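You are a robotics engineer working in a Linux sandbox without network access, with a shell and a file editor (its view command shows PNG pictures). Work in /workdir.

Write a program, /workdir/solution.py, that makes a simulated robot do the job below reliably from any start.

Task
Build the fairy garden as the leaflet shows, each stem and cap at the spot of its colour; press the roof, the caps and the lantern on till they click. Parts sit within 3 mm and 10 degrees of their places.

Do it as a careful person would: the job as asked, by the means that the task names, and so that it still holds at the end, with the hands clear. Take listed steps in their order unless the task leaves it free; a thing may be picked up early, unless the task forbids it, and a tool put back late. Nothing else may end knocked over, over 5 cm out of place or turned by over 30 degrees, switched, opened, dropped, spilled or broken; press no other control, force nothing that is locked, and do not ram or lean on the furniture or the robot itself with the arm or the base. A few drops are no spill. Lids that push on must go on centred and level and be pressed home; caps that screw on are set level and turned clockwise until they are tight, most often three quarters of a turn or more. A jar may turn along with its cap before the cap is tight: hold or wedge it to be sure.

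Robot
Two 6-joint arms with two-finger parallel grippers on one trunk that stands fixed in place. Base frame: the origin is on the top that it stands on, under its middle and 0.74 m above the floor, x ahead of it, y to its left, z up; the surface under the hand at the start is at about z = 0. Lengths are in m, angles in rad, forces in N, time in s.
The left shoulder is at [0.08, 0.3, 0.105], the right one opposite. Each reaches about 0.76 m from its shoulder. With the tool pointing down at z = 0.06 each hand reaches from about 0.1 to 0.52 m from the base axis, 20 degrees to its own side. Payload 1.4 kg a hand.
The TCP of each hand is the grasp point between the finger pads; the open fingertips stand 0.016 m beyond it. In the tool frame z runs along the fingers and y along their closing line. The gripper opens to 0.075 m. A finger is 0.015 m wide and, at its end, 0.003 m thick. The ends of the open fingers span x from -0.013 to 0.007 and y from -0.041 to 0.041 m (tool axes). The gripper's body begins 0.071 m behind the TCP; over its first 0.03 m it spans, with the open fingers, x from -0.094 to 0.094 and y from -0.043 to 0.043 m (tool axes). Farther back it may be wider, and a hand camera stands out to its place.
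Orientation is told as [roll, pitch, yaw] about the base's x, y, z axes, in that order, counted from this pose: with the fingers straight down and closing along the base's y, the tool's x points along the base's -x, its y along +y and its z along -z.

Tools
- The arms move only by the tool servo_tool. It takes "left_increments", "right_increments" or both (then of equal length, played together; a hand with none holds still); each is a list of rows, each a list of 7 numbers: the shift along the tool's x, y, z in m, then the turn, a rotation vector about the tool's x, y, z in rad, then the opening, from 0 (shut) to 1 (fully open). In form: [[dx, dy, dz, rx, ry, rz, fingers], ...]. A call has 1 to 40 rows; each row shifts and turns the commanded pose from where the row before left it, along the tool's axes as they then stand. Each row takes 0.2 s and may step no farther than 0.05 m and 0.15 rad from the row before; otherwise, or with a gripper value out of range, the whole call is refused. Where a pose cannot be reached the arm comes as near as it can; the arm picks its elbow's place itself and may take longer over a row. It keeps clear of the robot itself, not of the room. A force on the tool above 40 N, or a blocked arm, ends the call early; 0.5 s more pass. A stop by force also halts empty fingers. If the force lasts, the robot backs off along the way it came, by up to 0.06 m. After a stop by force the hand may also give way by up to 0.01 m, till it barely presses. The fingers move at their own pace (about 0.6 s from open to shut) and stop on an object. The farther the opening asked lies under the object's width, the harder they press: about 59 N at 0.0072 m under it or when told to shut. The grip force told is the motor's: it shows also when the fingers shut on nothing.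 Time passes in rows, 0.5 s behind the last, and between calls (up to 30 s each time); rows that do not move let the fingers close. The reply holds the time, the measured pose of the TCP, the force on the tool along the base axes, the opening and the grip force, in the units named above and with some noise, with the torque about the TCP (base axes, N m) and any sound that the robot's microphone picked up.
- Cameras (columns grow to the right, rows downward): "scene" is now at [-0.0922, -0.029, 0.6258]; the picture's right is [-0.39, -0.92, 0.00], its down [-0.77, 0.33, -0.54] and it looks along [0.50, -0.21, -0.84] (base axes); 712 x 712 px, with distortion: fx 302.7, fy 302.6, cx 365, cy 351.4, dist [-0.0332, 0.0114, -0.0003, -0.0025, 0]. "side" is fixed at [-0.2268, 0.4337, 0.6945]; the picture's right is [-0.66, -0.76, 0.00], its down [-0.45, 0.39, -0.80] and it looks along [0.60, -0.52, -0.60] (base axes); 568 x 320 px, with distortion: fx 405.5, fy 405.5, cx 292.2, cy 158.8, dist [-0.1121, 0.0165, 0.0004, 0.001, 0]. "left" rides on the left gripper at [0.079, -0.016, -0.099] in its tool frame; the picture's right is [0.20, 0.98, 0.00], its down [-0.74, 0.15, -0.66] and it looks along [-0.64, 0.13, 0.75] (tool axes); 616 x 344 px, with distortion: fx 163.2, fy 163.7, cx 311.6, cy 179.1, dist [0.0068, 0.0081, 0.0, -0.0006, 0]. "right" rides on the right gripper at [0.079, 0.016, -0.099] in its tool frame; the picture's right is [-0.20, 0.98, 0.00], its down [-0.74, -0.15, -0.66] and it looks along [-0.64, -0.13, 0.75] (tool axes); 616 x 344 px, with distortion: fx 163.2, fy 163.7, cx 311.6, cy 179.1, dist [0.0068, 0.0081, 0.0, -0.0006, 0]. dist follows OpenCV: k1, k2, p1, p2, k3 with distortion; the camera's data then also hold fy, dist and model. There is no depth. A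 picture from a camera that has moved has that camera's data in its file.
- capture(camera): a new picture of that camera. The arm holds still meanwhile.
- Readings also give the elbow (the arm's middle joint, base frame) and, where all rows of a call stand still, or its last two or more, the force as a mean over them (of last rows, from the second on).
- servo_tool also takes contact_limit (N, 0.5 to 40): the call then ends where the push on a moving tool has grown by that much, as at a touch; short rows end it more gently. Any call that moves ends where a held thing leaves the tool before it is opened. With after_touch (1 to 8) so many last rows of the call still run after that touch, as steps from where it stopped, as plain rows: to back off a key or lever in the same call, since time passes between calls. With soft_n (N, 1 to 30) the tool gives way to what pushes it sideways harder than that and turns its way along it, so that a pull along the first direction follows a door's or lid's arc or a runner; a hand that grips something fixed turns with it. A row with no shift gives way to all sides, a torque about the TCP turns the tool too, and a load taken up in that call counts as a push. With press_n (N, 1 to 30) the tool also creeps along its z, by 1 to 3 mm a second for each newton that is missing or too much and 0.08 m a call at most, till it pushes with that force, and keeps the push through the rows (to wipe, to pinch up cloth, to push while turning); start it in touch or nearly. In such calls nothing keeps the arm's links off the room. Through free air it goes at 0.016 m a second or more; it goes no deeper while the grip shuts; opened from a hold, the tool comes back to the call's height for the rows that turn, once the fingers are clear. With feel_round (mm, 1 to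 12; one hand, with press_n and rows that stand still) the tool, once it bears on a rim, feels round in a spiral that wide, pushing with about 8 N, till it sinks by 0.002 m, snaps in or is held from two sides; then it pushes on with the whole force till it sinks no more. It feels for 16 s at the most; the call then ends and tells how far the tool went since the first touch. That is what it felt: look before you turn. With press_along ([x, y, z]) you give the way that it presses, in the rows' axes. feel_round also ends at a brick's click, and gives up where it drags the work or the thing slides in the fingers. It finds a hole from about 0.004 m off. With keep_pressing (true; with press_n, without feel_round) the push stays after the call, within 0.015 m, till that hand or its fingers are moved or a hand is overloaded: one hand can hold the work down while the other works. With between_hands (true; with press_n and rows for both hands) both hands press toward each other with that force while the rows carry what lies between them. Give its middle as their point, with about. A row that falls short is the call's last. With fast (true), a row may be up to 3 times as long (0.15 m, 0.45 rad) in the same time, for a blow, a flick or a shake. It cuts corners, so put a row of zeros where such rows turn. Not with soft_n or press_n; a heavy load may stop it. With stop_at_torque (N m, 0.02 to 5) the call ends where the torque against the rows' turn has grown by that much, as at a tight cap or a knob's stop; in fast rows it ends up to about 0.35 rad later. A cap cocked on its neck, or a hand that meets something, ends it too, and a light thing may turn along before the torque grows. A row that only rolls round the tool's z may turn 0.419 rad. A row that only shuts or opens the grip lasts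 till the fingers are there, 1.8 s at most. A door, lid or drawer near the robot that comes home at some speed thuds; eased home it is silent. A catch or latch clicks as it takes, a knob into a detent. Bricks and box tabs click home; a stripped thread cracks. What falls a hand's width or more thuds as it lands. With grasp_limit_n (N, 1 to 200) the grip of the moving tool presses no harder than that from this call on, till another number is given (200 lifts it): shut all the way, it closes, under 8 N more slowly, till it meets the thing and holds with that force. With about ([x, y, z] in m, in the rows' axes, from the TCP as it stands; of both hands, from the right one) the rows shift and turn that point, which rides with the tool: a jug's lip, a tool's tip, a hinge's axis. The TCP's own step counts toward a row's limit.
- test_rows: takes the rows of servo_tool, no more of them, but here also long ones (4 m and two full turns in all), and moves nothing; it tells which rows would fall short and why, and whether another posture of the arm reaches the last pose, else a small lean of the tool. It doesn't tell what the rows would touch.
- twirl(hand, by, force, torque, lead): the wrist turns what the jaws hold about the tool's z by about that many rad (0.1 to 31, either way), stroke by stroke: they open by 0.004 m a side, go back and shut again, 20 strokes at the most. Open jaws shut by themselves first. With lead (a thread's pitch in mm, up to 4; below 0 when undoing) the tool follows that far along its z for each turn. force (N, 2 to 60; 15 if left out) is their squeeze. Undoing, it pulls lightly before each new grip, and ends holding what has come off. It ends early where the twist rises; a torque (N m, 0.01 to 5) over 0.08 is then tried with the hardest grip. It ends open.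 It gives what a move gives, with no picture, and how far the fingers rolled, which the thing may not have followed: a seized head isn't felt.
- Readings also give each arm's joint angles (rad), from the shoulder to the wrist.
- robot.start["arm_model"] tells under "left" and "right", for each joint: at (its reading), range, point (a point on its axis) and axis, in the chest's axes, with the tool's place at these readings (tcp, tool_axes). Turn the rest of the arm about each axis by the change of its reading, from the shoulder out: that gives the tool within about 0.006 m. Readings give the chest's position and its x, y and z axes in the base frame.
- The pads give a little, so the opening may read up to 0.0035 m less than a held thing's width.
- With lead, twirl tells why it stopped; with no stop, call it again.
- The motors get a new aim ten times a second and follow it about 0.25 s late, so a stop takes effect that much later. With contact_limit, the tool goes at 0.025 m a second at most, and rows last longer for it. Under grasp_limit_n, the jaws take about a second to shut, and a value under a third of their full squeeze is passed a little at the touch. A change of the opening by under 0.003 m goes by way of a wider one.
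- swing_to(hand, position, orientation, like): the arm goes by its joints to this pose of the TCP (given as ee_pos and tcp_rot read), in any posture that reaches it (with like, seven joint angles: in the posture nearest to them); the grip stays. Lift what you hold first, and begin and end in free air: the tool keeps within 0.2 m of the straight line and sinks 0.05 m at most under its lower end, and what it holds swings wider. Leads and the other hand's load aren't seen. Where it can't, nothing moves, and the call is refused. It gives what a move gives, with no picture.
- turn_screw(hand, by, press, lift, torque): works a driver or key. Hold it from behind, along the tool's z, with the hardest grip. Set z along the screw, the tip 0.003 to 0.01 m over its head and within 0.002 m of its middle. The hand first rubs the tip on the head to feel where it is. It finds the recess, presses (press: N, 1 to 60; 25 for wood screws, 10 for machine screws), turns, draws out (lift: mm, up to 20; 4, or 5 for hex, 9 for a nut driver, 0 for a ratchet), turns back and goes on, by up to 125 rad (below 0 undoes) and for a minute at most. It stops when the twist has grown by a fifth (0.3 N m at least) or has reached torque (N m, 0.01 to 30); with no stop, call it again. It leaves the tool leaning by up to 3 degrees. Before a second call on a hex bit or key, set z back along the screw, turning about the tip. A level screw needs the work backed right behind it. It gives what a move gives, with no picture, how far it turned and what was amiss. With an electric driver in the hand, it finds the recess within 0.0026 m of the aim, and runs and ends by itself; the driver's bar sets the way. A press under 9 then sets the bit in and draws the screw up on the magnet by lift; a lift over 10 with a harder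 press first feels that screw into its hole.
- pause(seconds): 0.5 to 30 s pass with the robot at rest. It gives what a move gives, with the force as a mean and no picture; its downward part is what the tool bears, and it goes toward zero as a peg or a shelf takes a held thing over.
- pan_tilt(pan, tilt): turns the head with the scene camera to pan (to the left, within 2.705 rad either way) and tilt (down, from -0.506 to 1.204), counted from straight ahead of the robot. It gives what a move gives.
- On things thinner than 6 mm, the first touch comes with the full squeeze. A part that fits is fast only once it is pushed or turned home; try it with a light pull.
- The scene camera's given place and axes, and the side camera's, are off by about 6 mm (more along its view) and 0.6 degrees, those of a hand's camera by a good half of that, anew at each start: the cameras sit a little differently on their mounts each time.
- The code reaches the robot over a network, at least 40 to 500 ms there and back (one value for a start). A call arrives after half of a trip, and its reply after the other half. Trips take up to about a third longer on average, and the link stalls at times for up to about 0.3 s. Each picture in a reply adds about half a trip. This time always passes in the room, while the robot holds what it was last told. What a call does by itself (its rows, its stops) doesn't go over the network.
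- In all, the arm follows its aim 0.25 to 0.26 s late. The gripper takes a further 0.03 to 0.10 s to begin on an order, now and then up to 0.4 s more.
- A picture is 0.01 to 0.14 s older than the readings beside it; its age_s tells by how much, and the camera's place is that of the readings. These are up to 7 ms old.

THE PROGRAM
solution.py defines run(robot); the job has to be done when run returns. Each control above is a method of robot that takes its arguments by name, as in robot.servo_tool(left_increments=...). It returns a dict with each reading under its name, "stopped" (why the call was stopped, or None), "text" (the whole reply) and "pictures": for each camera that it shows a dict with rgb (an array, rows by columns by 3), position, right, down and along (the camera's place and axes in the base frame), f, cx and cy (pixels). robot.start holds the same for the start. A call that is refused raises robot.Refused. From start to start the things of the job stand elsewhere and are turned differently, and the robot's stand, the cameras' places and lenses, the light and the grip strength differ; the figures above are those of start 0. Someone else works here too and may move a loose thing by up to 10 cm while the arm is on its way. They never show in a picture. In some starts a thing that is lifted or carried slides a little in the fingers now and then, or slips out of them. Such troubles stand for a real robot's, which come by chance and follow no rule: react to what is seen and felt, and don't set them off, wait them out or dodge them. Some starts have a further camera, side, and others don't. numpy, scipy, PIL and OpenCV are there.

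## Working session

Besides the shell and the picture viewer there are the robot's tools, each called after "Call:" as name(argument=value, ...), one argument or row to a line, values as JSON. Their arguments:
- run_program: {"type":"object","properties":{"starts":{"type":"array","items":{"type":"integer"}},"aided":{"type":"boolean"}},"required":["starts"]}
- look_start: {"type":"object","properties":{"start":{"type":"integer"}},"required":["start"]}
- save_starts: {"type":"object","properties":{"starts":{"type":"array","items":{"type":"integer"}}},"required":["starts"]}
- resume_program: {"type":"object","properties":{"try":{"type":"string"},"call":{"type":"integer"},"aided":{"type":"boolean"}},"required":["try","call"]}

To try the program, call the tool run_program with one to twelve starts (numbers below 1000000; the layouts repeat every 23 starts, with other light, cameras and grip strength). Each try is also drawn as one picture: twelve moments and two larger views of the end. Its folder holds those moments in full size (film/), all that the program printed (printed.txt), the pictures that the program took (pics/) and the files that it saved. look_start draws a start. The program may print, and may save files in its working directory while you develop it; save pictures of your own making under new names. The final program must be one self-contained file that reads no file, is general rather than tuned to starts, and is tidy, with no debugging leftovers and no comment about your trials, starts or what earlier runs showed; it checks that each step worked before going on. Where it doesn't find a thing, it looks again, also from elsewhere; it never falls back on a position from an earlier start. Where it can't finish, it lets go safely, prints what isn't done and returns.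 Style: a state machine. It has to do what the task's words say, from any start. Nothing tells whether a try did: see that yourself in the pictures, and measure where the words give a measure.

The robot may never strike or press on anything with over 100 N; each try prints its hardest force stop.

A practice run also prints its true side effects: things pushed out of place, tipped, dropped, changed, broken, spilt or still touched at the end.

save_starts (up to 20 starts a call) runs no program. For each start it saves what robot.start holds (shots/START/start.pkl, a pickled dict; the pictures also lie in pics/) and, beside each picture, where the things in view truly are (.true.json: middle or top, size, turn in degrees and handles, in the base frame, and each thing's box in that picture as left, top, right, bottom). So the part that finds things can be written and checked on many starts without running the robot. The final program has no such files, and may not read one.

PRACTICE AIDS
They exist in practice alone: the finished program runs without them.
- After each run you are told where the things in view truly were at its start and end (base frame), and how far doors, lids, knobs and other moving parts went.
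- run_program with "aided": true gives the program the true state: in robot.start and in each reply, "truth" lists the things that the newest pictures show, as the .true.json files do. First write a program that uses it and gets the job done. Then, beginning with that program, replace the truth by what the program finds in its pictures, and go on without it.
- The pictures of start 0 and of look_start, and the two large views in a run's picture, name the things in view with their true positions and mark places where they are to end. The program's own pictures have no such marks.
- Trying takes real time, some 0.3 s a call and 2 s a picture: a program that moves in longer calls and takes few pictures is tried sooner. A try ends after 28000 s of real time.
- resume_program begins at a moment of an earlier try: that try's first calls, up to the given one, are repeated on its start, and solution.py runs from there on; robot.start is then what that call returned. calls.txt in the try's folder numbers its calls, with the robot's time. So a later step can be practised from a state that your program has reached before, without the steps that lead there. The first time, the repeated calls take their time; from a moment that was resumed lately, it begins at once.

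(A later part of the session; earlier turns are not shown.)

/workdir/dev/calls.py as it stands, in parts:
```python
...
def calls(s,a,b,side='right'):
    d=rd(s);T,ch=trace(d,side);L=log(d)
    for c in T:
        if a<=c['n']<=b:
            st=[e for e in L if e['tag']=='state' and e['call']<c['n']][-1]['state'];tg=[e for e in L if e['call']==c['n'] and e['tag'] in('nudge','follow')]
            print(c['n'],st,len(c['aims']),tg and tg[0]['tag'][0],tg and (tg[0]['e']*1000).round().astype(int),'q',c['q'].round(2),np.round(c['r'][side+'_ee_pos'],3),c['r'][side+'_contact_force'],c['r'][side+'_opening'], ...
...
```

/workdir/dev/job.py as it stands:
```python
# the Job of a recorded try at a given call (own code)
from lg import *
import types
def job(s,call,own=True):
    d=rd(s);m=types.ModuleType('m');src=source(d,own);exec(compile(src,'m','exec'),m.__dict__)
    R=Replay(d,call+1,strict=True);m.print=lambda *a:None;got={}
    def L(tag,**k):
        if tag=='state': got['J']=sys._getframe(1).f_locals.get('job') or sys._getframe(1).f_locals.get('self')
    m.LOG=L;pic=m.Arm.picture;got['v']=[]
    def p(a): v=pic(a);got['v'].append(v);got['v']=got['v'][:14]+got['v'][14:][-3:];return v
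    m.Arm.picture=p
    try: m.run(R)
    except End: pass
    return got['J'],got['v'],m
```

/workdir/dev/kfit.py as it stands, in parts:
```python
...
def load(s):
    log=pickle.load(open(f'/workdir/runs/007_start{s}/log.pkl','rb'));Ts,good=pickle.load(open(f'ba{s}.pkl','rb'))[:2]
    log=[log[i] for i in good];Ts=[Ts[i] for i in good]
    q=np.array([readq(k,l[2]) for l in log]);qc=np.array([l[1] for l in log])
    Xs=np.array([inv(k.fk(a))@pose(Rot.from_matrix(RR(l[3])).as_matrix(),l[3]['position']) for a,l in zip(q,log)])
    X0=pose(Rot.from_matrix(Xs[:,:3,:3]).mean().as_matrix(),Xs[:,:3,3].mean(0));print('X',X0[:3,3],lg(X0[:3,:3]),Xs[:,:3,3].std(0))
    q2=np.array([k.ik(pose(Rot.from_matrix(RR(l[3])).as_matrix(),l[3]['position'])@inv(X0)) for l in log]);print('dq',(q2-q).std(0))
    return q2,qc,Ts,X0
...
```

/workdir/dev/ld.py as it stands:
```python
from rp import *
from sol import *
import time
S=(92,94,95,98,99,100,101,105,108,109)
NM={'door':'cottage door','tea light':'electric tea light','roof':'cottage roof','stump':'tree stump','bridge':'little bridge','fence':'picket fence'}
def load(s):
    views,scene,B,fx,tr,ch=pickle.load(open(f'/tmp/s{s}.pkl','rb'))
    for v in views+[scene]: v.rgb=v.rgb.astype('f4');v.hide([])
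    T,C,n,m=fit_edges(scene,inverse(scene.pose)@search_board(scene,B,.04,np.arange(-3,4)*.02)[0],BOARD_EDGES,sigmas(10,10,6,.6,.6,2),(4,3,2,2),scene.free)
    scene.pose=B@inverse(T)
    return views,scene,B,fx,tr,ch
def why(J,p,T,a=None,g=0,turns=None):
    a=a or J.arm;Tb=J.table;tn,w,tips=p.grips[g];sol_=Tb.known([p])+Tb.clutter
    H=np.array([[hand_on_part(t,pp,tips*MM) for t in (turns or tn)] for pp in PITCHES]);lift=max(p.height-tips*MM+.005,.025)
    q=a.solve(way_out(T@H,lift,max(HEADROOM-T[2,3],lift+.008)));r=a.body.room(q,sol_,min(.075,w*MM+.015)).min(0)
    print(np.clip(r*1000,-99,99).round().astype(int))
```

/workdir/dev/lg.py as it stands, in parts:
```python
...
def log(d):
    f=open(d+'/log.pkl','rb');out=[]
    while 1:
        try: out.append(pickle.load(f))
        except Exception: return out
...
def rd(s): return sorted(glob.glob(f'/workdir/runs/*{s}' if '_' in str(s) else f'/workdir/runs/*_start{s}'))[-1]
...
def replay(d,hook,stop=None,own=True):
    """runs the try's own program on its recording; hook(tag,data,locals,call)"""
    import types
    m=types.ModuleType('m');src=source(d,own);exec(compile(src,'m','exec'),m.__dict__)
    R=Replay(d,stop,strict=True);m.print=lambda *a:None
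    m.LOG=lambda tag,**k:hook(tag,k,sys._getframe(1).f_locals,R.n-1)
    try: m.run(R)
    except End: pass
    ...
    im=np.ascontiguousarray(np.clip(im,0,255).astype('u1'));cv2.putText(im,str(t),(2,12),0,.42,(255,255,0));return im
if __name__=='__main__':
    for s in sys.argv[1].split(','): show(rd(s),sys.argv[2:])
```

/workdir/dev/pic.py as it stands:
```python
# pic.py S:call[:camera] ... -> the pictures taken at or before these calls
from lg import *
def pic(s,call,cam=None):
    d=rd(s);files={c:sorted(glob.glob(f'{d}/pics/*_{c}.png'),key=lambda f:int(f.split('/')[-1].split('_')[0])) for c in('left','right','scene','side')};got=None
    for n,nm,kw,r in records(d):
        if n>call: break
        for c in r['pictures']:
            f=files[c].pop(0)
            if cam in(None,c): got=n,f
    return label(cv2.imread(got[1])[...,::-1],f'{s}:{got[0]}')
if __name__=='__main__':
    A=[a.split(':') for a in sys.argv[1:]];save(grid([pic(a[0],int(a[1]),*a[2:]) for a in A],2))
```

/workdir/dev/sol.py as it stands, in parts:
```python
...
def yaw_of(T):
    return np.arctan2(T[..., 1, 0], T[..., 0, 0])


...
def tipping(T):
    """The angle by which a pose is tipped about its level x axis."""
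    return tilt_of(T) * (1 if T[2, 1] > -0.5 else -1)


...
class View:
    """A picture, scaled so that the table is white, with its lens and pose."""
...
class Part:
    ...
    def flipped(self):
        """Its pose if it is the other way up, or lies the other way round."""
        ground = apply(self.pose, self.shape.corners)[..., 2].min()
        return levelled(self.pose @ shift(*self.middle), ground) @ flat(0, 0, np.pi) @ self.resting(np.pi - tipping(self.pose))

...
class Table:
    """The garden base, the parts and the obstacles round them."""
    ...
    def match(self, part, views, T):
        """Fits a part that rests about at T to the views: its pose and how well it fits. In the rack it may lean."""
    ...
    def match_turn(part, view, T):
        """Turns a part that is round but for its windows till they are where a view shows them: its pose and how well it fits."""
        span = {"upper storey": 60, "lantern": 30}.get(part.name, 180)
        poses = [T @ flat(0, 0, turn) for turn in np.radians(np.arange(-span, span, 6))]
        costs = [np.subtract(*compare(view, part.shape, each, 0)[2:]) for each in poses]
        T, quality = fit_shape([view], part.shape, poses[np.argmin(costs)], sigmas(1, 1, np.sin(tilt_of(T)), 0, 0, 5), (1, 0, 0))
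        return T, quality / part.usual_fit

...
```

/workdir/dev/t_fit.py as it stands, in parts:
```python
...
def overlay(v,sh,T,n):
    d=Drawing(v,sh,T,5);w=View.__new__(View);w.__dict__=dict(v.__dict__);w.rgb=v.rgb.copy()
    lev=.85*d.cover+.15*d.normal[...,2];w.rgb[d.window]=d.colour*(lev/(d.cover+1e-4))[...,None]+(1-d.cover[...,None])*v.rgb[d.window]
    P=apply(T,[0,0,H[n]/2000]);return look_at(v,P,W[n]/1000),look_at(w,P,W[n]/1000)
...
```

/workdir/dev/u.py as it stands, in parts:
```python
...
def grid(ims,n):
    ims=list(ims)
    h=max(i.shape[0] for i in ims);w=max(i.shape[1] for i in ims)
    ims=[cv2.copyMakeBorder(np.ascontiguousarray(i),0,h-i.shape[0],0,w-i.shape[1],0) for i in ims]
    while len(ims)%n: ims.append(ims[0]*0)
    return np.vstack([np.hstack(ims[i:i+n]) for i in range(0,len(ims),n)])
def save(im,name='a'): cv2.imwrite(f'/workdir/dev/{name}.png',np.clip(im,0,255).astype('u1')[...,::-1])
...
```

View /workdir/dev/a.png

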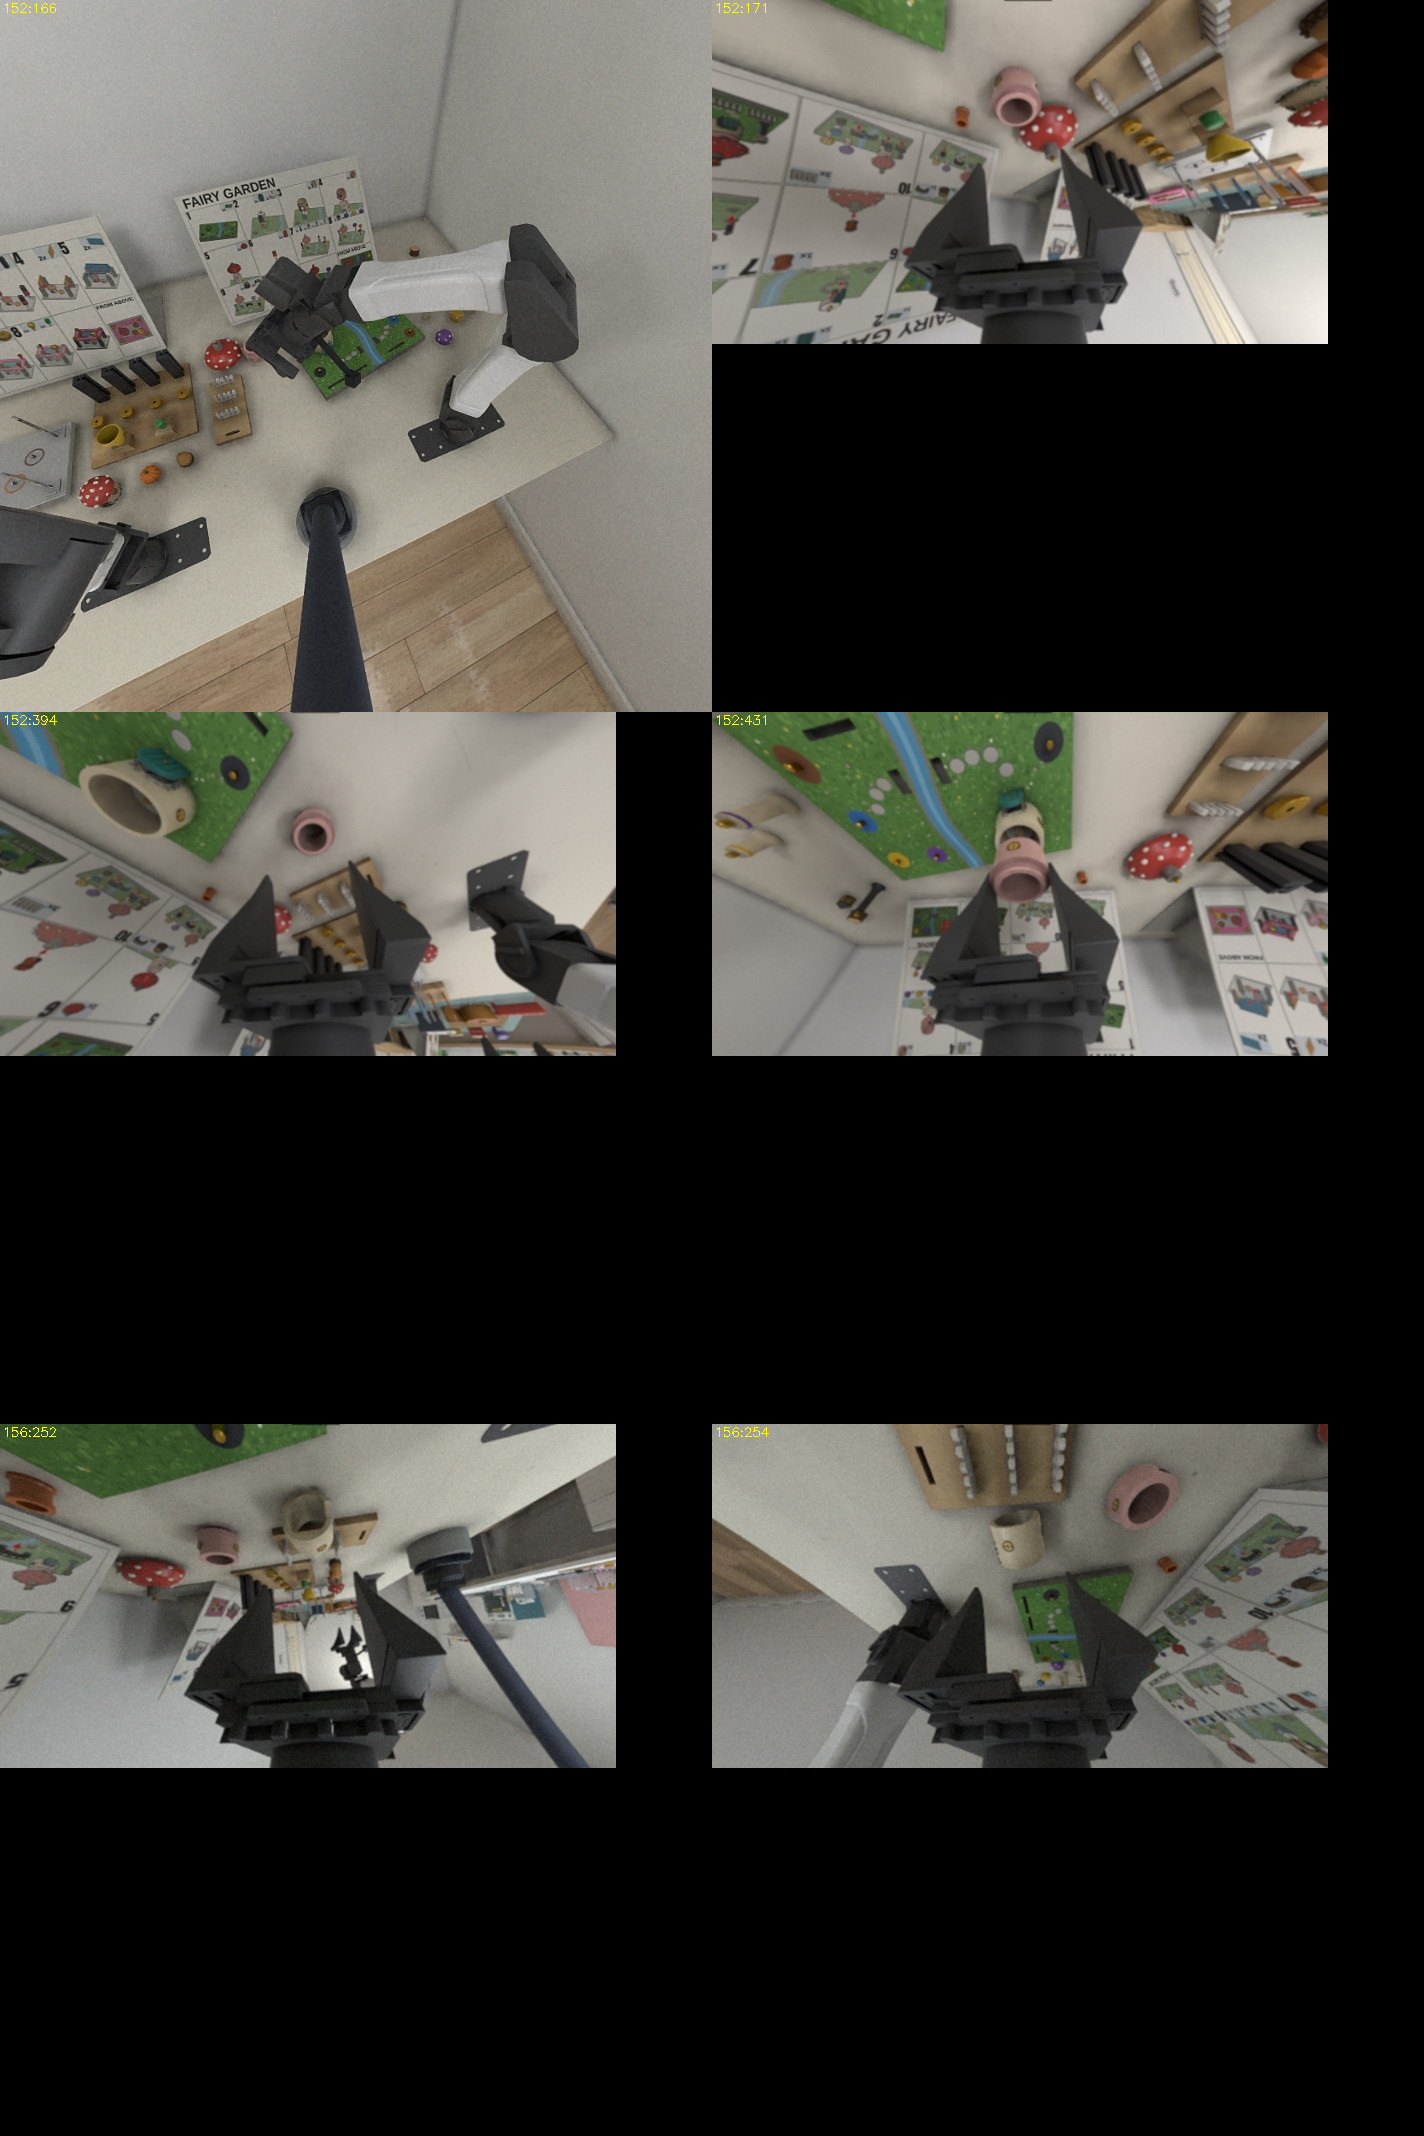

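```bash
cd /workdir; cat src/32_paints.py src/34_shape.py src/36_kit.py; cat dev/ov.py
```

```text
# Colours as they look beside the table, which counts as (1, 1, 1).
PAINTS = {
    "cream": (1.0, 0.97, 0.86), "cream inside": (0.57, 0.54, 0.45), "pink": (0.96, 0.78, 0.8),
    "pink inside": (0.51, 0.39, 0.38), "clay": (0.83, 0.48, 0.27), "clay inside": (0.4, 0.19, 0.08),
    "frame": (0.45, 0.34, 0.24), "pane": (0.74, 0.63, 0.3), "brass": (0.68, 0.53, 0.18), "stone": (0.57, 0.57, 0.58),
    "teal": (0.23, 0.57, 0.59), "white": (1.02, 1.04, 1.1), "flame": (1.03, 0.88, 0.6), "iron": (0.28, 0.29, 0.32),
    "bark": (0.45, 0.32, 0.22), "sawn": (0.96, 0.84, 0.66), "wood": (0.62, 0.46, 0.34), "rail": (0.5, 0.37, 0.27),
    "red": (0.89, 0.35, 0.34), "purple": (0.63, 0.46, 0.9), "yellow": (1.09, 0.92, 0.32), "blue": (0.33, 0.56, 0.9),
    "rack": (0.86, 0.71, 0.53), "slot": (0.3, 0.23, 0.15), "hole": (0.2, 0.18, 0.15), "finger": (0.33, 0.33, 0.35)}


# ---------------------------------------------------------------- shapes

def lathe(profile, sides=24, start=0.0):
    """Faces of a turned body; its profile (radius, height, paint) runs outwards, up and inwards."""
    ring, faces = circle(sides, start), []
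    for (r0, z0, _), (r1, z1, paint) in zip(profile, profile[1:]):
        cuts = np.linspace((r0, z0), (r1, z1), int(np.hypot(r1 - r0, z1 - z0) / 14) + 2)
        loops = [np.c_[ring * r, np.full(sides, z)] for r, z in cuts]
        for low, high in zip(loops, loops[1:]):
            faces += [(np.array([low[i - 1], low[i], high[i], high[i - 1]]), paint) for i in range(sides)]
    return faces


def slab(xs, bottoms, tops, front, back, paint):
    """Faces of a flat piece between two curves over x, which reaches from y = front to y = back."""
    xs, bottoms, tops = np.broadcast_arrays(xs, bottoms, tops)
    cuts = [np.array([(x, front, low), (x, back, low), (x, back, high), (x, front, high)], float)
            for x, low, high in zip(xs, bottoms, tops)]
    faces = [np.array([a[i - 1], a[i], b[i], b[i - 1]]) for a, b in zip(cuts, cuts[1:]) for i in range(4)]
    return [(face, paint) for face in faces + [cuts[0][::-1], cuts[-1]]]


def boss(profile, radius, height, degrees):
    """A small turned body that stands out of a wall, so many degrees round from the front."""
    T = flat(0, 0, np.radians(degrees)) @ pose(rot([np.pi / 2, 0, 0]), (0, -radius, height))
    return [(apply(T, corners), paint) for corners, paint in lathe(profile, 12)]


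class Shape:
    """A body made of painted four-cornered faces."""

    def __init__(self, faces, trim=()):
        corners, paints = zip(*faces, *trim)
        self.corners = np.array(corners) * MM
        self.colours = np.array([PAINTS[paint] for paint in paints], np.float32)
        self.centres = self.corners.mean(1)
        cross = np.cross(self.corners[:, 2] - self.corners[:, 0], self.corners[:, 3] - self.corners[:, 1])
        self.areas, self.normals = norm(cross) / 2, unit(cross * 1e6)
        self.lead = np.repeat([0.0, 0.01], [len(faces), len(trim)])


class Drawing:
    """How a shape would look in a view: colour, cover, normal and depth within a window."""

    def __init__(self, view, shape, T, margin, fine=3):
        self.cover = None
        C = inverse(view.pose) @ T
        centres, normals = apply(C, shape.centres), shape.normals @ C[:3, :3].T
        facing = (centres * normals).sum(1)
        shown = np.flatnonzero((facing < -1e-6) & (centres[:, 2] > 0.02))
        if len(shown) == 0:
            return
        shown = shown[np.argsort(shape.lead[shown] - norm(centres[shown]))]
        corners = apply(C, shape.corners[shown])
        pixels = view.pixels(corners)
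        low = np.maximum(pixels.min((0, 1)) - margin, 0).astype(int)
        high = np.minimum(pixels.max((0, 1)) + margin + 2, view.size).astype(int)
        if (high - low <= margin + 3).any():
            return
        self.window = np.s_[low[1]:high[1], low[0]:high[0]]
        faces = np.zeros((high - low)[::-1] * fine, np.uint16)
        for number, face in enumerate((((pixels - low + 0.5) * fine - 0.5) * 16).round().astype(np.int32), 1):
            cv2.fillConvexPoly(faces, face, number, 8, 4)
        table = np.zeros((2, len(shown) + 1, 4), np.float32)
        table[0, 1:, :3], table[1, 1:, :3], table[:, 1:, 3] = shape.colours[shown], shape.normals[shown] @ T[:3, :3].T, 1
        colour, normal = (cv2.resize(column.take(faces, 0), high - low, interpolation=cv2.INTER_AREA) for column in table)
        self.colour, self.normal, self.cover = colour[..., :3], normal[..., :3], colour[..., 3]
        face = faces[fine // 2::fine, fine // 2::fine].astype(int) - 1
        slant = np.minimum((normals[shown][face] * view.grid[self.window]).sum(2), -1e-6)
        depth = np.clip(facing[shown][face] / slant, corners[..., 2].min(1)[face], corners[..., 2].max(1)[face])
        self.depth = np.where(face >= 0, depth, FAR).astype(np.float32)


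def fill(image, known, sigma):
    """A smoothed image in which what is known spreads over the rest."""
    both = np.dstack([image * known[..., None], known])
    both = blur(both, sigma) + 0.003 * cv2.blur(both, (25, 25)) + 1e-6 * both.mean((0, 1))
    return both[..., :-1] / (both[..., -1:] + 1e-12)


def compare(view, shape, T, slack, floor=-1.0):
    """Sets a drawing of the shape against the picture, allowing for an offset of `slack` pixels.

    What lies under the height `floor` counts as hidden.
    Returns the normal equations for a better pose, and the misfit with and without the shape.
    """
    drawing = Drawing(view, shape, T, 6 + 2 * slack)
    if drawing.cover is None or (drawing.depth < FAR).sum() < 12:
        return np.zeros((6, 6)), np.zeros(6), 0.0, 0.0
    seen = view.rgb[drawing.window]
    colour, normal, cover = (blur(layer, 0.7) for layer in (drawing.colour, drawing.normal, drawing.cover))
    depth = fill(drawing.depth[..., None], np.float32(drawing.depth < FAR), 0.8)
    surface = view.grid[drawing.window] * depth
    free = (view.depth[drawing.window] > depth[..., 0]) & (surface @ view.pose[2, :3] + view.pose[2, 3] > floor)
    free = cv2.erode(np.float32(free), np.ones((3, 3)))
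    away = cv2.distanceTransform(np.uint8(drawing.cover < 0.5), cv2.DIST_L2, 3)
    behind = fill(seen, np.clip(away - 1.4 - slack, 0, 1) * free, 1.5)
    weight = free * (away < 3 + 1.5 * slack)
    own = seen - (1 - cover[..., None]) * behind

    # Light: a level that depends on the way a face turns, and a slowly changing shade.
    terms = np.dstack([np.ones_like(cover), normal / (cover[..., None] + 1e-4)])
    power, product = (colour ** 2).sum(2), (colour * own).sum(2)
    stray = ((own - colour * (product / (power + 1e-4))[..., None]) ** 2).sum(2)
    trust = weight * cover ** 2 / (1 + stray / 0.08 ** 2)
    flat_terms = terms.reshape(-1, 4)
    firm = 0.02 * (trust * power).sum() + 0.01
    light = np.linalg.solve(flat_terms.T @ (flat_terms * (trust * power).reshape(-1, 1)) + firm * np.eye(4),
                            flat_terms.T @ (trust * product).ravel() + firm * DAYLIGHT)
    level = np.clip(terms @ np.float32(light), 0.35, 1.5)
    firm = 0.15 * (trust * power).sum() / (trust.sum() + 1e-3) + 1e-4
    shade = (blur(trust * level * product, 3 + 2 * slack) + firm) / (blur(trust * level ** 2 * power, 3 + 2 * slack) + firm)
    colour, shade = colour * level[..., None], np.clip(shade, 0.7, 1.3)[..., None]

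    slopes = [shade * np.gradient(colour, axis=axis) - behind * np.gradient(cover, axis=axis)[..., None] for axis in (1, 0)]
    layers = [layer @ CONTRAST for layer in (own - shade * colour, seen - behind, *slopes)]
    gap, plain, *slopes = (blur(layer * free[..., None], 0.7 * slack) for layer in layers) if slack else layers
    misfit, without = (gap ** 2).sum(2), (plain ** 2).sum(2)
    usual = np.median(misfit[weight > 0]) + 0.015 ** 2 if weight.any() else 1.0
    slopes = np.stack(slopes, -1)[weight > 0]
    steep = (slopes ** 2).sum((1, 2))
    scale = usual + steep * (0.4 + 0.5 * slack) ** 2
    root = np.sqrt(1 / (1 + misfit[weight > 0] / scale / 3) / scale / 12)[:, None]
    C = inverse(view.pose) @ T
    flow = motion(view, surface[weight > 0].astype(float), C[:3, 3], C[:3, :3])
    J = (-(slopes * root[..., None]) @ flow).reshape(-1, 6)
    cost = [(weight * np.log1p(each / 0.06 ** 2)).sum() for each in (misfit, without)]
    return J.T @ J, J.T @ (gap[weight > 0] * root).ravel(), *cost


def fit_shape(views, shape, T, spread, slacks, floor=-1.0):
    """The pose near T that fits the views best, held to T by the covariance `spread` (own axes).

    Returns the pose and the share of the pictures' contrast there that the shape explains.
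    """
    centre, prior = T, np.linalg.inv(spread)
    for slack in slacks:
        H, g, misfit, without = (sum(terms) for terms in zip(*(compare(view, shape, T, slack, floor) for view in views)))
        T = T @ step(np.linalg.solve(H + prior, 1.2 * g - prior @ between(centre, T)))
    return T, (without - misfit) / (without + 10)


def best_fit(fits):
    return max(fits, key=lambda fit: fit[1])


def sigmas(*six):
    """Covariance of a pose from three deviations in millimetres and three in degrees."""
    return np.diag((np.array(six) * np.repeat([MM, np.pi / 180], 3) + 1e-6) ** 2)


def spread_about(T, spread):
    """A covariance that is given in the axes of the pose T, as it is in the frame that T is given in."""
    A = np.kron(np.eye(2), T[:3, :3])
    A[:3, 3:] = np.cross(T[:3, 3], T[:3, :3].T).T
    return A @ spread @ A.T

# ---------------------------------------------------------------- the kit

BORE = [(0, 0, None), (3.6, 0, "hole")]


def painted(paint, *profile):
    return [(radius, height, paint) for radius, height in profile]


def peg(foot, length=7):
    return painted("brass", (3, foot + length - 1), (2, foot + length), (0, foot + length))


def windows(radius, height, *degrees):
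    profile = [(6, 0, None), (6, 0.8, "frame"), (4.7, 0.8, "frame"), (0, 0.8, "pane")]
    return [face for angle in degrees for face in boss(profile, radius, height, angle)]


def door_shape():
    across, up = circle(20)[10::-1].T * 11.9
    return Shape(slab(across, 0, 27 + up, -2.3, 2.3, "teal"), boss([(1.9, 0, None), (0, 0.6, "brass")], 2.3, 21, 0))


def tea_light_shape():
    return Shape(lathe(painted("white", (0, 0), (16, 0), (17, 1), (17, 15), (16, 16), (2, 16))
                       + painted("flame", (3.7, 22.5), (2, 29), (0, 33))))


def lower_storey_shape():
    wall = lathe(painted("cream", (22.1, 0), (25.5, 0), (27.8, 8), (27.6, 20), (27.3, 28), (25.8, 46), (22.1, 46))
                 + painted("cream inside", (22.1, 28), (22.1, 20), (22.1, 0)), 32)
    middles = np.array([corners.mean(0) for corners, _ in wall])
    doorway = (middles[:, 1] < 0) & (np.hypot(middles[:, 0], np.maximum(middles[:, 2] - 17, 0)) < 9.5)
    return Shape([face for face, gap in zip(wall, doorway) if not gap], windows(26.8, 28, -70, 70))


def upper_storey_shape():
    return Shape(lathe(painted("pink inside", (17, 0), (20.5, 0), (21, 7))
                       + painted("pink", (25.7, 7), (23.8, 22), (23.3, 37), (17, 37))
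                       + painted("pink inside", (17, 0)), 32), windows(23.4, 24, 0, 120, 240))


def roof_shape():
    return Shape(lathe(painted("cream", (0, 0), (16.4, 0), (16.4, 8.2))
                       + painted("red", (42.2, 8.2), (42, 12), (40.1, 18), (36.1, 24), (30.3, 30), (20, 36.3), (9.2, 39.5))
                       + painted("stone", (9.2, 56), (3, 56)) + peg(56, 8), 32))


def chimney_pot_shape():
    return Shape(lathe(BORE + painted("clay", (8.3, 0), (8.3, 3), (7.4, 4), (7, 15), (8.3, 16), (8.3, 20), (5.5, 20))
                       + painted("clay inside", (5.5, 12), (0, 12)), 16))


def stem_shape(top, colour):
    return Shape(lathe(BORE + painted("cream", (9.3, 0), (11, 4), (7.3, 14), (7.2, top - 5.6))
                       + painted(colour, (7.2, top - 2.2)) + painted("cream", (6.8, top), (3, top)) + peg(top), 16))


def lamp_post_shape():
    return Shape(lathe(BORE + painted("iron", (11.3, 0), (11.3, 2.7), (6.9, 9.5), (5.5, 16), (5.3, 54), (6.7, 56),
                                      (6.7, 58), (3, 58)) + peg(58), 16))


def cap_shape(radius, colour):
    dome = circle(20)[:6] * (radius, 0.75 * radius) + (0, 8)
    return Shape(lathe(BORE + painted(colour, (radius - 1, 0), (radius, 1), *dome)))


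def lantern_shape():
    body = lathe(BORE + painted("iron", (9.8, 0), (9.8, 3), (9.4, 3)) + painted("pane", (9.4, 16))
                 + painted("iron", (11.2, 16), (11.2, 18), (1.3, 26.4), (0, 26.4)), 6)
    bar = slab([8.8, 10.2], 3, 16, -0.5, 0.5, "iron")
    return Shape(body + [(apply(flat(0, 0, np.radians(angle)), corners), paint)
                         for angle in range(30, 360, 60) for corners, paint in bar])


def stump_shape():
    return Shape(lathe(BORE + painted("bark", (14.9, 0), (13.2, 6.5), (12.7, 20), (11.9, 20)) + painted("sawn", (0, 20))))


def bridge_shape():
    def arch(x):
        return 19.9 - 7.8 * (x / 28) ** 2

    x = np.linspace(-27.8, 27.8, 11)
    deck = slab(x, arch(x) - 1.8, arch(x), -10, 10, "wood")
    feet = slab([-28, -18], 0, 11, -10, 10, "stone") + slab([18, 28], 0, 11, -10, 10, "stone")
    rails = []
    for y in (-9.1, 9.1):
        rails += slab(x, arch(x) + 9.2, arch(x) + 10.8, y - 0.8, y + 0.8, "rail")
        for post in range(-26, 27, 13):
            rails += slab([post - 0.8, post + 0.8], arch(post), arch(post) + 9.2, y - 0.8, y + 0.8, "rail")
    return Shape(deck + feet, rails)


def fence_shape():
    faces = []
    for x in np.arange(-2, 3) * 9.45:
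        faces += slab([x - 2.8, x, x + 2.8], 0, [28.3, 31.2, 28.3], -2.3, 2.3, "white")
    for x in np.arange(-2, 2) * 9.45:
        faces += slab([x + 2.8, x + 6.65], 0, 8, -2.3, 2.3, "white") + slab([x + 2.8, x + 6.65], 19, 22, -1, 1, "white")
    return Shape(faces)


def rack_shape():
    block = slab(np.linspace(-73, 73, 13), 0, 13, -34, 34, "rack")
    slots = [face for x, half in ((-60, 12.6), (-20, 22.6), (20, 22.6), (60, 22.6))
             for face in slab([x - 3, x + 3], 13, 13.1, -half, half, "slot")]
    return Shape(*([(apply(flat(0, 0, np.pi / 2), corners), paint) for corners, paint in faces] for faces in (block, slots)))
from u import *
from sol import *
def overlay(v,shape,T,n=200,pad=8,line=True):
    d=Drawing(v,shape,T,pad)
    if d.cover is None: return np.zeros((n,n,3))
    im=v.rgb[d.window];k=n/max(im.shape[:2]);im=cv2.resize(im,None,fx=k,fy=k,interpolation=cv2.INTER_CUBIC)*200;c=np.uint8(cv2.resize(d.cover,None,fx=k,fy=k,interpolation=cv2.INTER_CUBIC)>.5)
    if line:
        e=(c-cv2.erode(c,np.ones((2,2))))|(cv2.dilate(c,np.ones((2,2)))-c);e[::2]=0;im[e>0]=(255,0,255)
    return im[::-1,::-1] if v.size[0]!=v.size[1] else im
```

```bash
cd /workdir/dev; export OMP_NUM_THREADS=1 OPENBLAS_NUM_THREADS=1; python3 lg.py 153 lantern | cut -c1-400;python3 lg.py 155 fence | cut -c1-300 | tail -9; python3 lg.py 160 door chim | cut -c1-420; python3 lg.py 161 fence | cut -c1-300 | tail -12; python3 - <<'EOF'
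from lg import *
for S,nm in((153,'lantern'),(155,'fence'),(160,'door'),(161,'fence'),(160,'chimney pot')):
  print(S,[(e['call'],(e['T'][:3,3]*1000).round().astype(int).tolist(),round(np.degrees(tipping(e['T']))),round(np.degrees(yaw_of(e['T']))),round(float(e['quality']),2)) for e in log(rd(S)) if e['tag']=='found' and e['name']==nm])
EOF
```

```text
021_start153 
360 lantern r s-13 p-0.60 t60 r6/9
363 lantern r s-13 p-0.60 t0 r6/9 G o19.0(-0.1 -0.2 0.2|-0.2 0.1 0.0) M372 q1.12(2.0 -0.2 -0.4|0.0 -0.0 0.0) !376 carry DROP 0.39
473 lantern r s-44 p1.07 t90 r7/7 STOP [rev lantern q0.15 9mm] !503 make_room no way to grip it !512 make_room no way to grip it !521 make_room no way to grip it !530 make_room no way to grip it !558 make_room no way to grip it !567 make_room no way to grip it !595 make_room no way to grip it
712 fence r s-11 p-0.50 t180 r9/9 G o4.0(0.5 -0.8 -0.6|0.0 0.3 -0.1) M721 q1.34(-0.2 -0.1 0.1|0.0 -0.0 0.0) M724 q0.81(0.2 -0.3 0.2|-0.1 0.0 -0.0) L724 q0.79(-0.3 -0.2 0.7|-0.1 -0.6 -0.0) M730 q1.27(-0.0 -0.0 0.0|-0.0 0.0 0.0) 0.7<-0.8,0.3>t(-1.4 0.4 -0.3)c0.0 3.5<0.1,-0.1> 6.3<0.1,-0.1> F5/0.4 M747
759 fence r s-14 p-0.50 t180 r8/4 G o0.0(0.9 -0.9 -0.8|-0.3 0.1 -0.2) !765 grasp not gripped
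776 fence r s-18 p0.30 t0 r9/9 G o0.0(-0.9 0.2 -1.0|0.2 -0.1 0.2) !785 grasp not gripped
796 fence r s-20 p-0.50 t180 r8/4 G o0.0(0.5 -0.9 0.7|0.1 0.2 0.2) !803 grasp not gripped
832 fence r s-14 p-0.50 t0 r9/4 G o0.0(-0.1 -0.7 -0.9|0.2 -0.0 0.0) !840 grasp not gripped
850 fence r s-22 p-0.40 t0 r3/4 G o0.0(0.8 0.7 0.1|-0.4 -0.1 0.1) !863 grasp not gripped
873 fence r s-18 p-0.35 t-90 r1/9 STOP [rev fence q0.75 9mm]
876 fence r s-19 p0.75 t180 r3/7 [rev fence q0.67 7mm] G o0.0(2.6 1.7 -1.3|0.3 0.3 -0.4) !892 grasp not gripped
903 fence r s-14 p0.15 t180 r5/9 [rev fence q0.20 12mm] !913 make_room no way to grip it
021_start160 
42 door r s-6 p-0.05 t90 r8/9 G o22.8(-0.7 0.7 -0.2|-0.2 -0.4 -0.0) M51 q1.34(-1.3 -0.1 0.0|0.0 0.0 0.0) !55 carry DROP 0.36
94 door r s-23 p-0.90 t90 r4/6 G o22.3(-0.4 -0.2 0.2|-0.0 0.1 -0.0) M103 q1.15(1.2 -0.1 -0.3|-0.0 0.0 -0.0) M107 q1.25(0.1 -0.1 -0.1|-0.0 -0.0 -0.0) L107 q1.26(-0.7 -0.1 -0.9|-0.0 -4.5 -0.0) M113 q1.17(0.0 -0.0 0.0|-0.0 -0.0 0.0) 1.1<0.0,-0.4>t(0.5 1.4 -0.5)c0.0 1.1<0.0,-0.4>t(1.1 0.3 -0.6)c0.0 1.2<0.3,-0.2>t(1.5 1.6 -0.9)c0.0 1.7<-0.1,-0.2> 1.9<-0.1,-0.2>t(-0.4 2.7 -1.1)c0.0 1.8<-0.2,-0.3> 2.4<-0.2,-0.3>t(-0.5 1.3 -
193 door r s-65 p-1.19 t90 r5/5 STOP G o23.5(-2.5 2.5 -1.3|-0.5 -0.5 0.2) M200 q1.15(-0.0 0.0 0.2|-0.0 0.0 -0.0)
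216 door r s-18 p0.80 t-90 r8/8 STOP G o0.0(0.4 0.5 -1.6|-0.3 -0.2 -0.1) !225 grasp not gripped
235 door r s-44 p1.54 t90 r3/3 STOP G o22.8(0.2 -0.5 -1.1|0.3 -0.2 0.1) M246 q1.58(0.1 -0.0 0.0|-0.0 0.0 -0.0)
261 door r s-33 p-1.00 t90 r4/7 G o4.3(1.3 -0.5 1.0|-0.4 0.3 0.5) M270 q1.26(-2.2 -1.2 -1.9|-0.1 0.0 -0.0) M274 q-1.70(1.8 -0.1 1.1|-0.0 -0.0 -0.0) L274 q-2.23(23.0 -0.1 -16.0|-0.0 -72.1 -0.0) M279 q-1.56(0.0 -0.0 0.0|-0.0 -0.0 -0.0) 4.3<0.2,-0.0> 8.4<0.2,-0.0> F5/-6.6 M287 q-1.32(0.4 0.0 -0.1|0.0 -0.0 0.0) S(6.3 -7.1 -6.3)c0.0 3.7<-0.3,0.1> 6.1<-0.3,0.1> F5/-5.7 M298 q-1.39(0.4 0.0 -0.1|0.0 -0.0 0.0) S(5.1 -7.0 -5.9
329 door r s-40 p-1.00 t90 r4/7 G o0.0(0.4 -0.4 -0.7|0.1 0.2 0.1) !337 grasp not gripped
347 door r s-28 p0.80 t90 r2/8 STOP G o22.8(0.4 0.7 -0.9|-0.1 -0.2 0.0) M356 q0.79(-1.0 0.0 0.1|-0.0 0.0 0.0)
365 door r s-12 p-0.10 t180 r9/4 [rev door q-3.31 8mm] [rev chimney pot q-42.81 8mm]
375 door r s-40 p-0.90 t90 r6/6 G o0.0(-0.5 0.7 -1.1|-0.2 0.1 -0.5) !382 grasp not gripped
392 door r s-57 p1.50 t90 r3/3 STOP G o22.8(0.1 1.1 -0.4|0.1 -0.1 -0.1) M402 q1.39(0.8 -0.1 -0.4|0.0 0.0 -0.0)
418 door r s-71 p1.54 t-90 r8/8 STOP G o0.0(-0.1 -0.5 -1.2|-0.0 -0.4 -0.3) !425 grasp not gripped !558 make_room no way to grip it !560 make_room no way to grip it
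569 chimney pot r s-29 p-0.92 t-90 r1/6 STOP G o14.9(0.2 1.2 -0.3|0.1 0.1 -0.1) M578 q-1.77(0.3 -0.1 0.8|-0.0 0.0 0.0)
595 chimney pot r s-8 p-0.30 t120 r7/5 G o15.8(-1.2 -0.3 -1.2|-0.2 -0.1 0.0) M605 q1.15(1.8 0.0 0.2|0.0 -0.0 -0.0) M608 q1.17(0.8 -0.0 -0.4|-0.0 -0.0 -0.0) L608 q1.17(1.4 -0.1 -0.9|-0.0 -1.3 -0.0) M613 q1.15(-0.1 0.0 -0.0|0.0 0.0 -0.0) 5.9<0.2,-0.2> F5/1.2 F10/-0.6 M619 q1.16(-0.2 -0.0 -0.1|-0.0 0.0 -0.0) S(0.5 -0.3 -0.1)c1.0 V q1.09(0.7 0.1 -0.0|0.0 -0.0 -0.0)
021_start161 
708 fence r s-12 p-0.35 t180 r9/3 G o4.0(-0.1 0.9 -0.7|0.1 -0.0 -0.1) M714 q1.47(0.0 -0.1 0.3|0.0 0.0 0.0) M718 q1.20(0.0 0.0 -0.0|-0.0 -0.0 -0.0) L718 q1.10(0.1 0.1 0.8|0.0 8.7 -0.0) M724 q1.38(0.0 0.0 0.0|0.0 -0.0 0.0) 4.6<0.3,0.1> F5/0.3 M730 q1.41(-0.0 -0.0 0.0|0.0 -0.0 0.0) S(0.0 -0.0 0.4)c1.0 
733 fence r s-9 p-0.35 t180 r9/9 G o4.0(0.4 -0.1 -0.5|-0.2 0.2 0.1) M743 q1.43(0.9 -0.1 0.5|0.0 0.0 0.0) M747 q1.32(0.5 0.0 0.1|0.0 -0.0 -0.0) L747 q1.32(0.2 0.0 0.1|-0.0 -2.9 0.0) M753 q1.50(-0.0 -0.0 0.0|-0.0 0.0 0.0) 3.3<-0.3,-0.2> 6.7<-0.3,-0.2> F5/0.1 M760 q1.48(-0.3 -0.1 0.0|0.0 -0.0 0.0) S(-0
764 fence r s-11 p-0.35 t180 r9/9 G o4.0(-0.2 -0.7 -0.2|-0.2 0.1 0.1) M771 q1.41(0.6 -0.1 0.5|0.0 0.0 0.0) !776 carry DROP 0.66
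787 fence r s-25 p0.82 t90 r2/9 STOP G o0.0(-4.2 -3.5 -1.7|1.1 -0.3 -0.7) !794 grasp not gripped
804 fence r s-45 p0.97 t90 r4/4 STOP !817 grasp the fingers don't ge
818 fence r s-51 p0.97 t90 r4/4 STOP [rev fence q1.65 5mm] !830 grasp the fingers don't ge
831 fence r s-59 p0.97 t90 r2/4 STOP !844 grasp the fingers don't ge
845 fence r s-66 p0.97 t90 r2/4 STOP [rev fence q1.53 6mm] !858 grasp the fingers don't ge
859 fence r s-73 p0.97 t90 r2/4 STOP !871 grasp the fingers don't ge
872 fence r s-79 p0.97 t90 r2/4 STOP [rev fence q1.57 6mm] !885 grasp the fingers don't ge
886 fence r s-84 p0.97 t90 r2/4 STOP !899 grasp the fingers don't ge
153 [(42, [377, -633, 0], 0, -90, 0.87), (473, [250, -333, 30], 90, 119, 0.46), (503, [564, -652, 10], 90, -78, 0.7), (512, [542, -653, 10], 90, 93, 0.54), (521, [563, -650, 10], 90, -82, 0.58), (530, [543, -652, 10], 90, 88, 0.48), (558, [563, -651, 10], 90, -77, 0.49), (567, [543, -653, 10], 90, 96, 0.46), (595, [278, -371, 20], 0, -90, 0.89)]
155 [(43, [344, -67, 5], 0, -87, 1.59), (43, [304, -68, 5], 0, -88, 1.45), (43, [264, -71, 5], 0, -87, 1.38), (759, [347, -68, 5], 0, -86, 0.95), (776, [343, -67, 5], 0, -86, 1.18), (796, [345, -68, 5], 0, -86, 0.75), (832, [258, -523, 20], 0, -6, 1.01), (850, [318, -529, 20], 0, -7, 0.61), (873, [253, -528, 0], 0, -5, 0.72), (903, [389, -511, 20], 0, 74, 0.64), (913, [527, -488, 0], 0, 89, 0.87)]
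160 [(42, [230, 8, 5], 0, -80, 1.52), (94, [261, -75, 2], -89, 69, 1.02), (193, [274, -210, 22], -89, -116, 0.49), (216, [415, -395, 2], -89, -11, 0.94), (235, [424, -358, 3], 89, -16, 0.79), (261, [417, -310, 2], -89, -5, 0.93), (329, [418, -312, 2], -89, -5, 0.89), (347, [424, -276, 3], 89, -12, 0.91), (375, [440, -248, 2], -89, 165, 0.91), (392, [431, -284, 3], 89, 167, 0.88), (418, [419, -356, 2], -89, 173, 1.0), (477, [420, -356, 2], -89, 173, 0.75)]
161 [(42, [293, 108, 5], 0, -99, 1.81), (42, [253, 115, 5], 0, -99, 1.67), (42, [332, 102, 5], 0, -99, 1.56), (787, [282, -155, 22], 90, -67, 1.08), (804, [293, -155, 22], 90, -70, 0.89)]
160 [(42, [436, -175, 0], 0, -90, 1.06), (392, [265, -225, 28], 90, 85, 0.46), (569, [277, -220, 28], 90, -61, 0.78), (595, [393, -93, 0], 0, -90, 0.93)]
```

```bash
cd /workdir/dev; export OMP_NUM_THREADS=1 OPENBLAS_NUM_THREADS=1; python3 lg.py 160 door | sed -n 3p | cut -c400-1200; python3 pic.py 153:380:right 153:476:right 160:97:right 160:113:right 160:219:right 161:807:right
```

```text
0.2,-0.3>t(-0.5 1.3 -2.0)c0.2 2.2<-0.2,0.5> !163 probe stopped in row 5 (ri
```

View /workdir/dev/a.png

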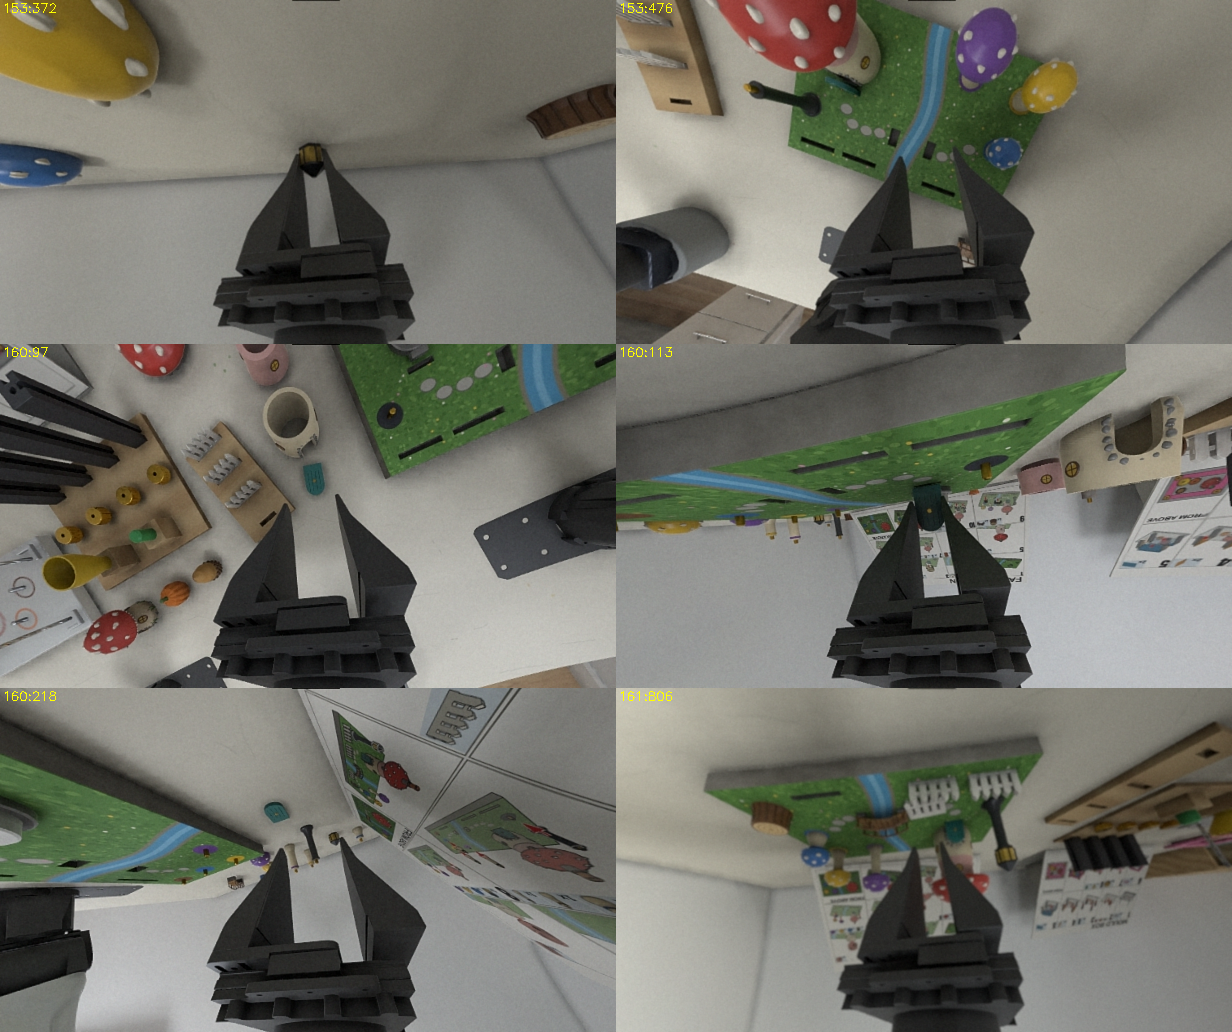

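```bash
cd /workdir/dev; export OMP_NUM_THREADS=1 OPENBLAS_NUM_THREADS=1; python3 tr.py 152 door 40 95 | cut -c1-160 | head -12; python3 - <<'EOF'
from lg import *
Q={}
for d in sorted(glob.glob('/workdir/runs/01[89]_*')+glob.glob('/workdir/runs/021_*')):
    L=[e for e in log(d) if e['tag']=='measure']
    for a,b in zip(L,L[1:]):
        if b.get('loose'): Q.setdefault(a['name'],[]).append((round(float(max(a['quality'],b['quality'])),2),d[-3:],a['call']))
for k,v in Q.items(): print(k,len(v),sorted(v)[:4])
EOF
cat > t60.py <<'EOF'
# stance check of lost parts on recorded views
from job import *
def views(S,calls):
    f=f'/tmp/st{S}_{calls[0]}.pkl'
    if os.path.exists(f): return pickle.load(open(f,'rb'))
    out=[]
    def hook(tag,k,loc,n):
        if tag=='stance' and n in calls:
            v=loc['view'];w=View.__new__(View);w.__dict__.update(v.__dict__);out.append((n,w,k['name'],loc['part'].pose))
    replay(rd(S),hook,max(calls)+1);pickle.dump(out,open(f,'wb'));return out
if __name__=='__main__':
    T=Table();ims=[]
    for S,calls in((152,[169,171,392,394,397]),(160,[479]),(156,[229,252,254,257])):
        for n,v,name,P in views(S,calls):
            p=[p for p in T.parts if p.name==name][0];p.pose=P;o=[]
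            for X in (P,p.flipped()):
                X,q=T.match(p,[v],X);Y,r=T.match_turn(p,v,X);o.append((round(np.degrees(tipping(X))),round(np.degrees(yaw_of(X))),round(float(q),2),round(float(r),2)));ims.append(overlay(v,p.shape,X,150))
            print(S,n,o)
    save(grid([np.pad(i,((0,152-i.shape[0]),(0,152-i.shape[1]),(0,0))) for i in ims],8))
EOF
python3 t60.py
```

```text
45 above (array([-2.1,  1. ,  2. ]), 'tilt', 0)
86 above (array([-3.8, -0.6,  1.9]), 'tilt', 0)
93 measure (array([ 2., -0.,  2.]), 'tilt', 0)
door 32 [(-1.7, '160', 274), (1.04, '152', 97), (1.26, '160', 107), (1.27, '156', 93)]
tea light 33 [(0.89, '147', 77), (0.95, '158', 118), (1.05, '138', 108), (1.05, '155', 123)]
lower storey 32 [(0.97, '141', 188), (1.16, '132', 113), (1.16, '147', 144), (1.17, '155', 154)]
upper storey 33 [(0.87, '152', 431), (0.89, '152', 180), (1.04, '143', 164), (1.05, '138', 170)]
roof 30 [(1.09, '151', 254), (1.1, '136', 191), (1.1, '144', 197), (1.1, '159', 199)]
chimney pot 30 [(1.02, '161', 220), (1.1, '138', 232), (1.14, '144', 228), (1.15, '153', 201)]
lamp post 33 [(0.94, '145', 254), (0.95, '149', 249), (0.97, '148', 271), (0.98, '151', 309)]
tall stem 33 [(1.08, '153', 256), (1.09, '130', 297), (1.09, '160', 649), (1.1, '151', 340)]
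medium stem 34 [(1.11, '148', 334), (1.11, '160', 828), (1.12, '127', 381), (1.13, '142', 330)]
short stem 33 [(1.16, '136', 340), (1.23, '156', 404), (1.24, '144', 349), (1.26, '133', 341)]
lantern 32 [(0.87, '127', 461), (0.91, '145', 373), (0.92, '130', 387), (0.94, '156', 435)]
purple cap 33 [(1.13, '142', 428), (1.15, '138', 411), (1.15, '146', 397), (1.15, '147', 434)]
yellow cap 33 [(1.09, '130', 441), (1.09, '133', 478), (1.09, '154', 534), (1.09, '161', 529)]
blue cap 33 [(1.06, '146', 454), (1.06, '156', 540), (1.07, '127', 546), (1.07, '134', 438)]
stump 33 [(0.9, '154', 625), (0.91, '138', 505), (0.92, '129', 526), (0.92, '145', 482)]
bridge 33 [(0.91, '148', 550), (0.93, '138', 543), (0.96, '145', 517), (0.97, '127', 601)]
fence 94 [(0.64, '147', 690), (0.79, '145', 612), (0.8, '133', 667), (0.81, '155', 724)]
152 169 [(0, -90, 0.81, 0.83), (180, 90, 0.27, 0.29)]
152 171 [(0, -117, 0.8, 0.8), (180, 63, 0.52, 0.57)]
152 392 [(0, -108, 0.83, 0.83), (180, 72, 0.45, 0.45)]
152 394 [(0, -157, 0.79, 0.82), (180, 23, 0.28, 0.32)]
152 397 [(0, -122, 0.84, 0.84), (180, 58, 0.45, 0.47)]
160 479 [(0, -90, 1.03, 1.05), (180, 90, 0.39, 0.37)]
156 229 [(0, -90, 1.17, 1.18), (180, 90, 1.01, 1.07)]
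156 252 [(88, 4, 0.87, 0.9), (88, -174, 0.94, 1.08)]
156 254 [(88, -177, 1.02, 1.03), (88, 3, 1.13, 1.15)]
156 257 [(88, 3, 0.85, 0.87), (88, -174, 0.92, 1.06)]
```

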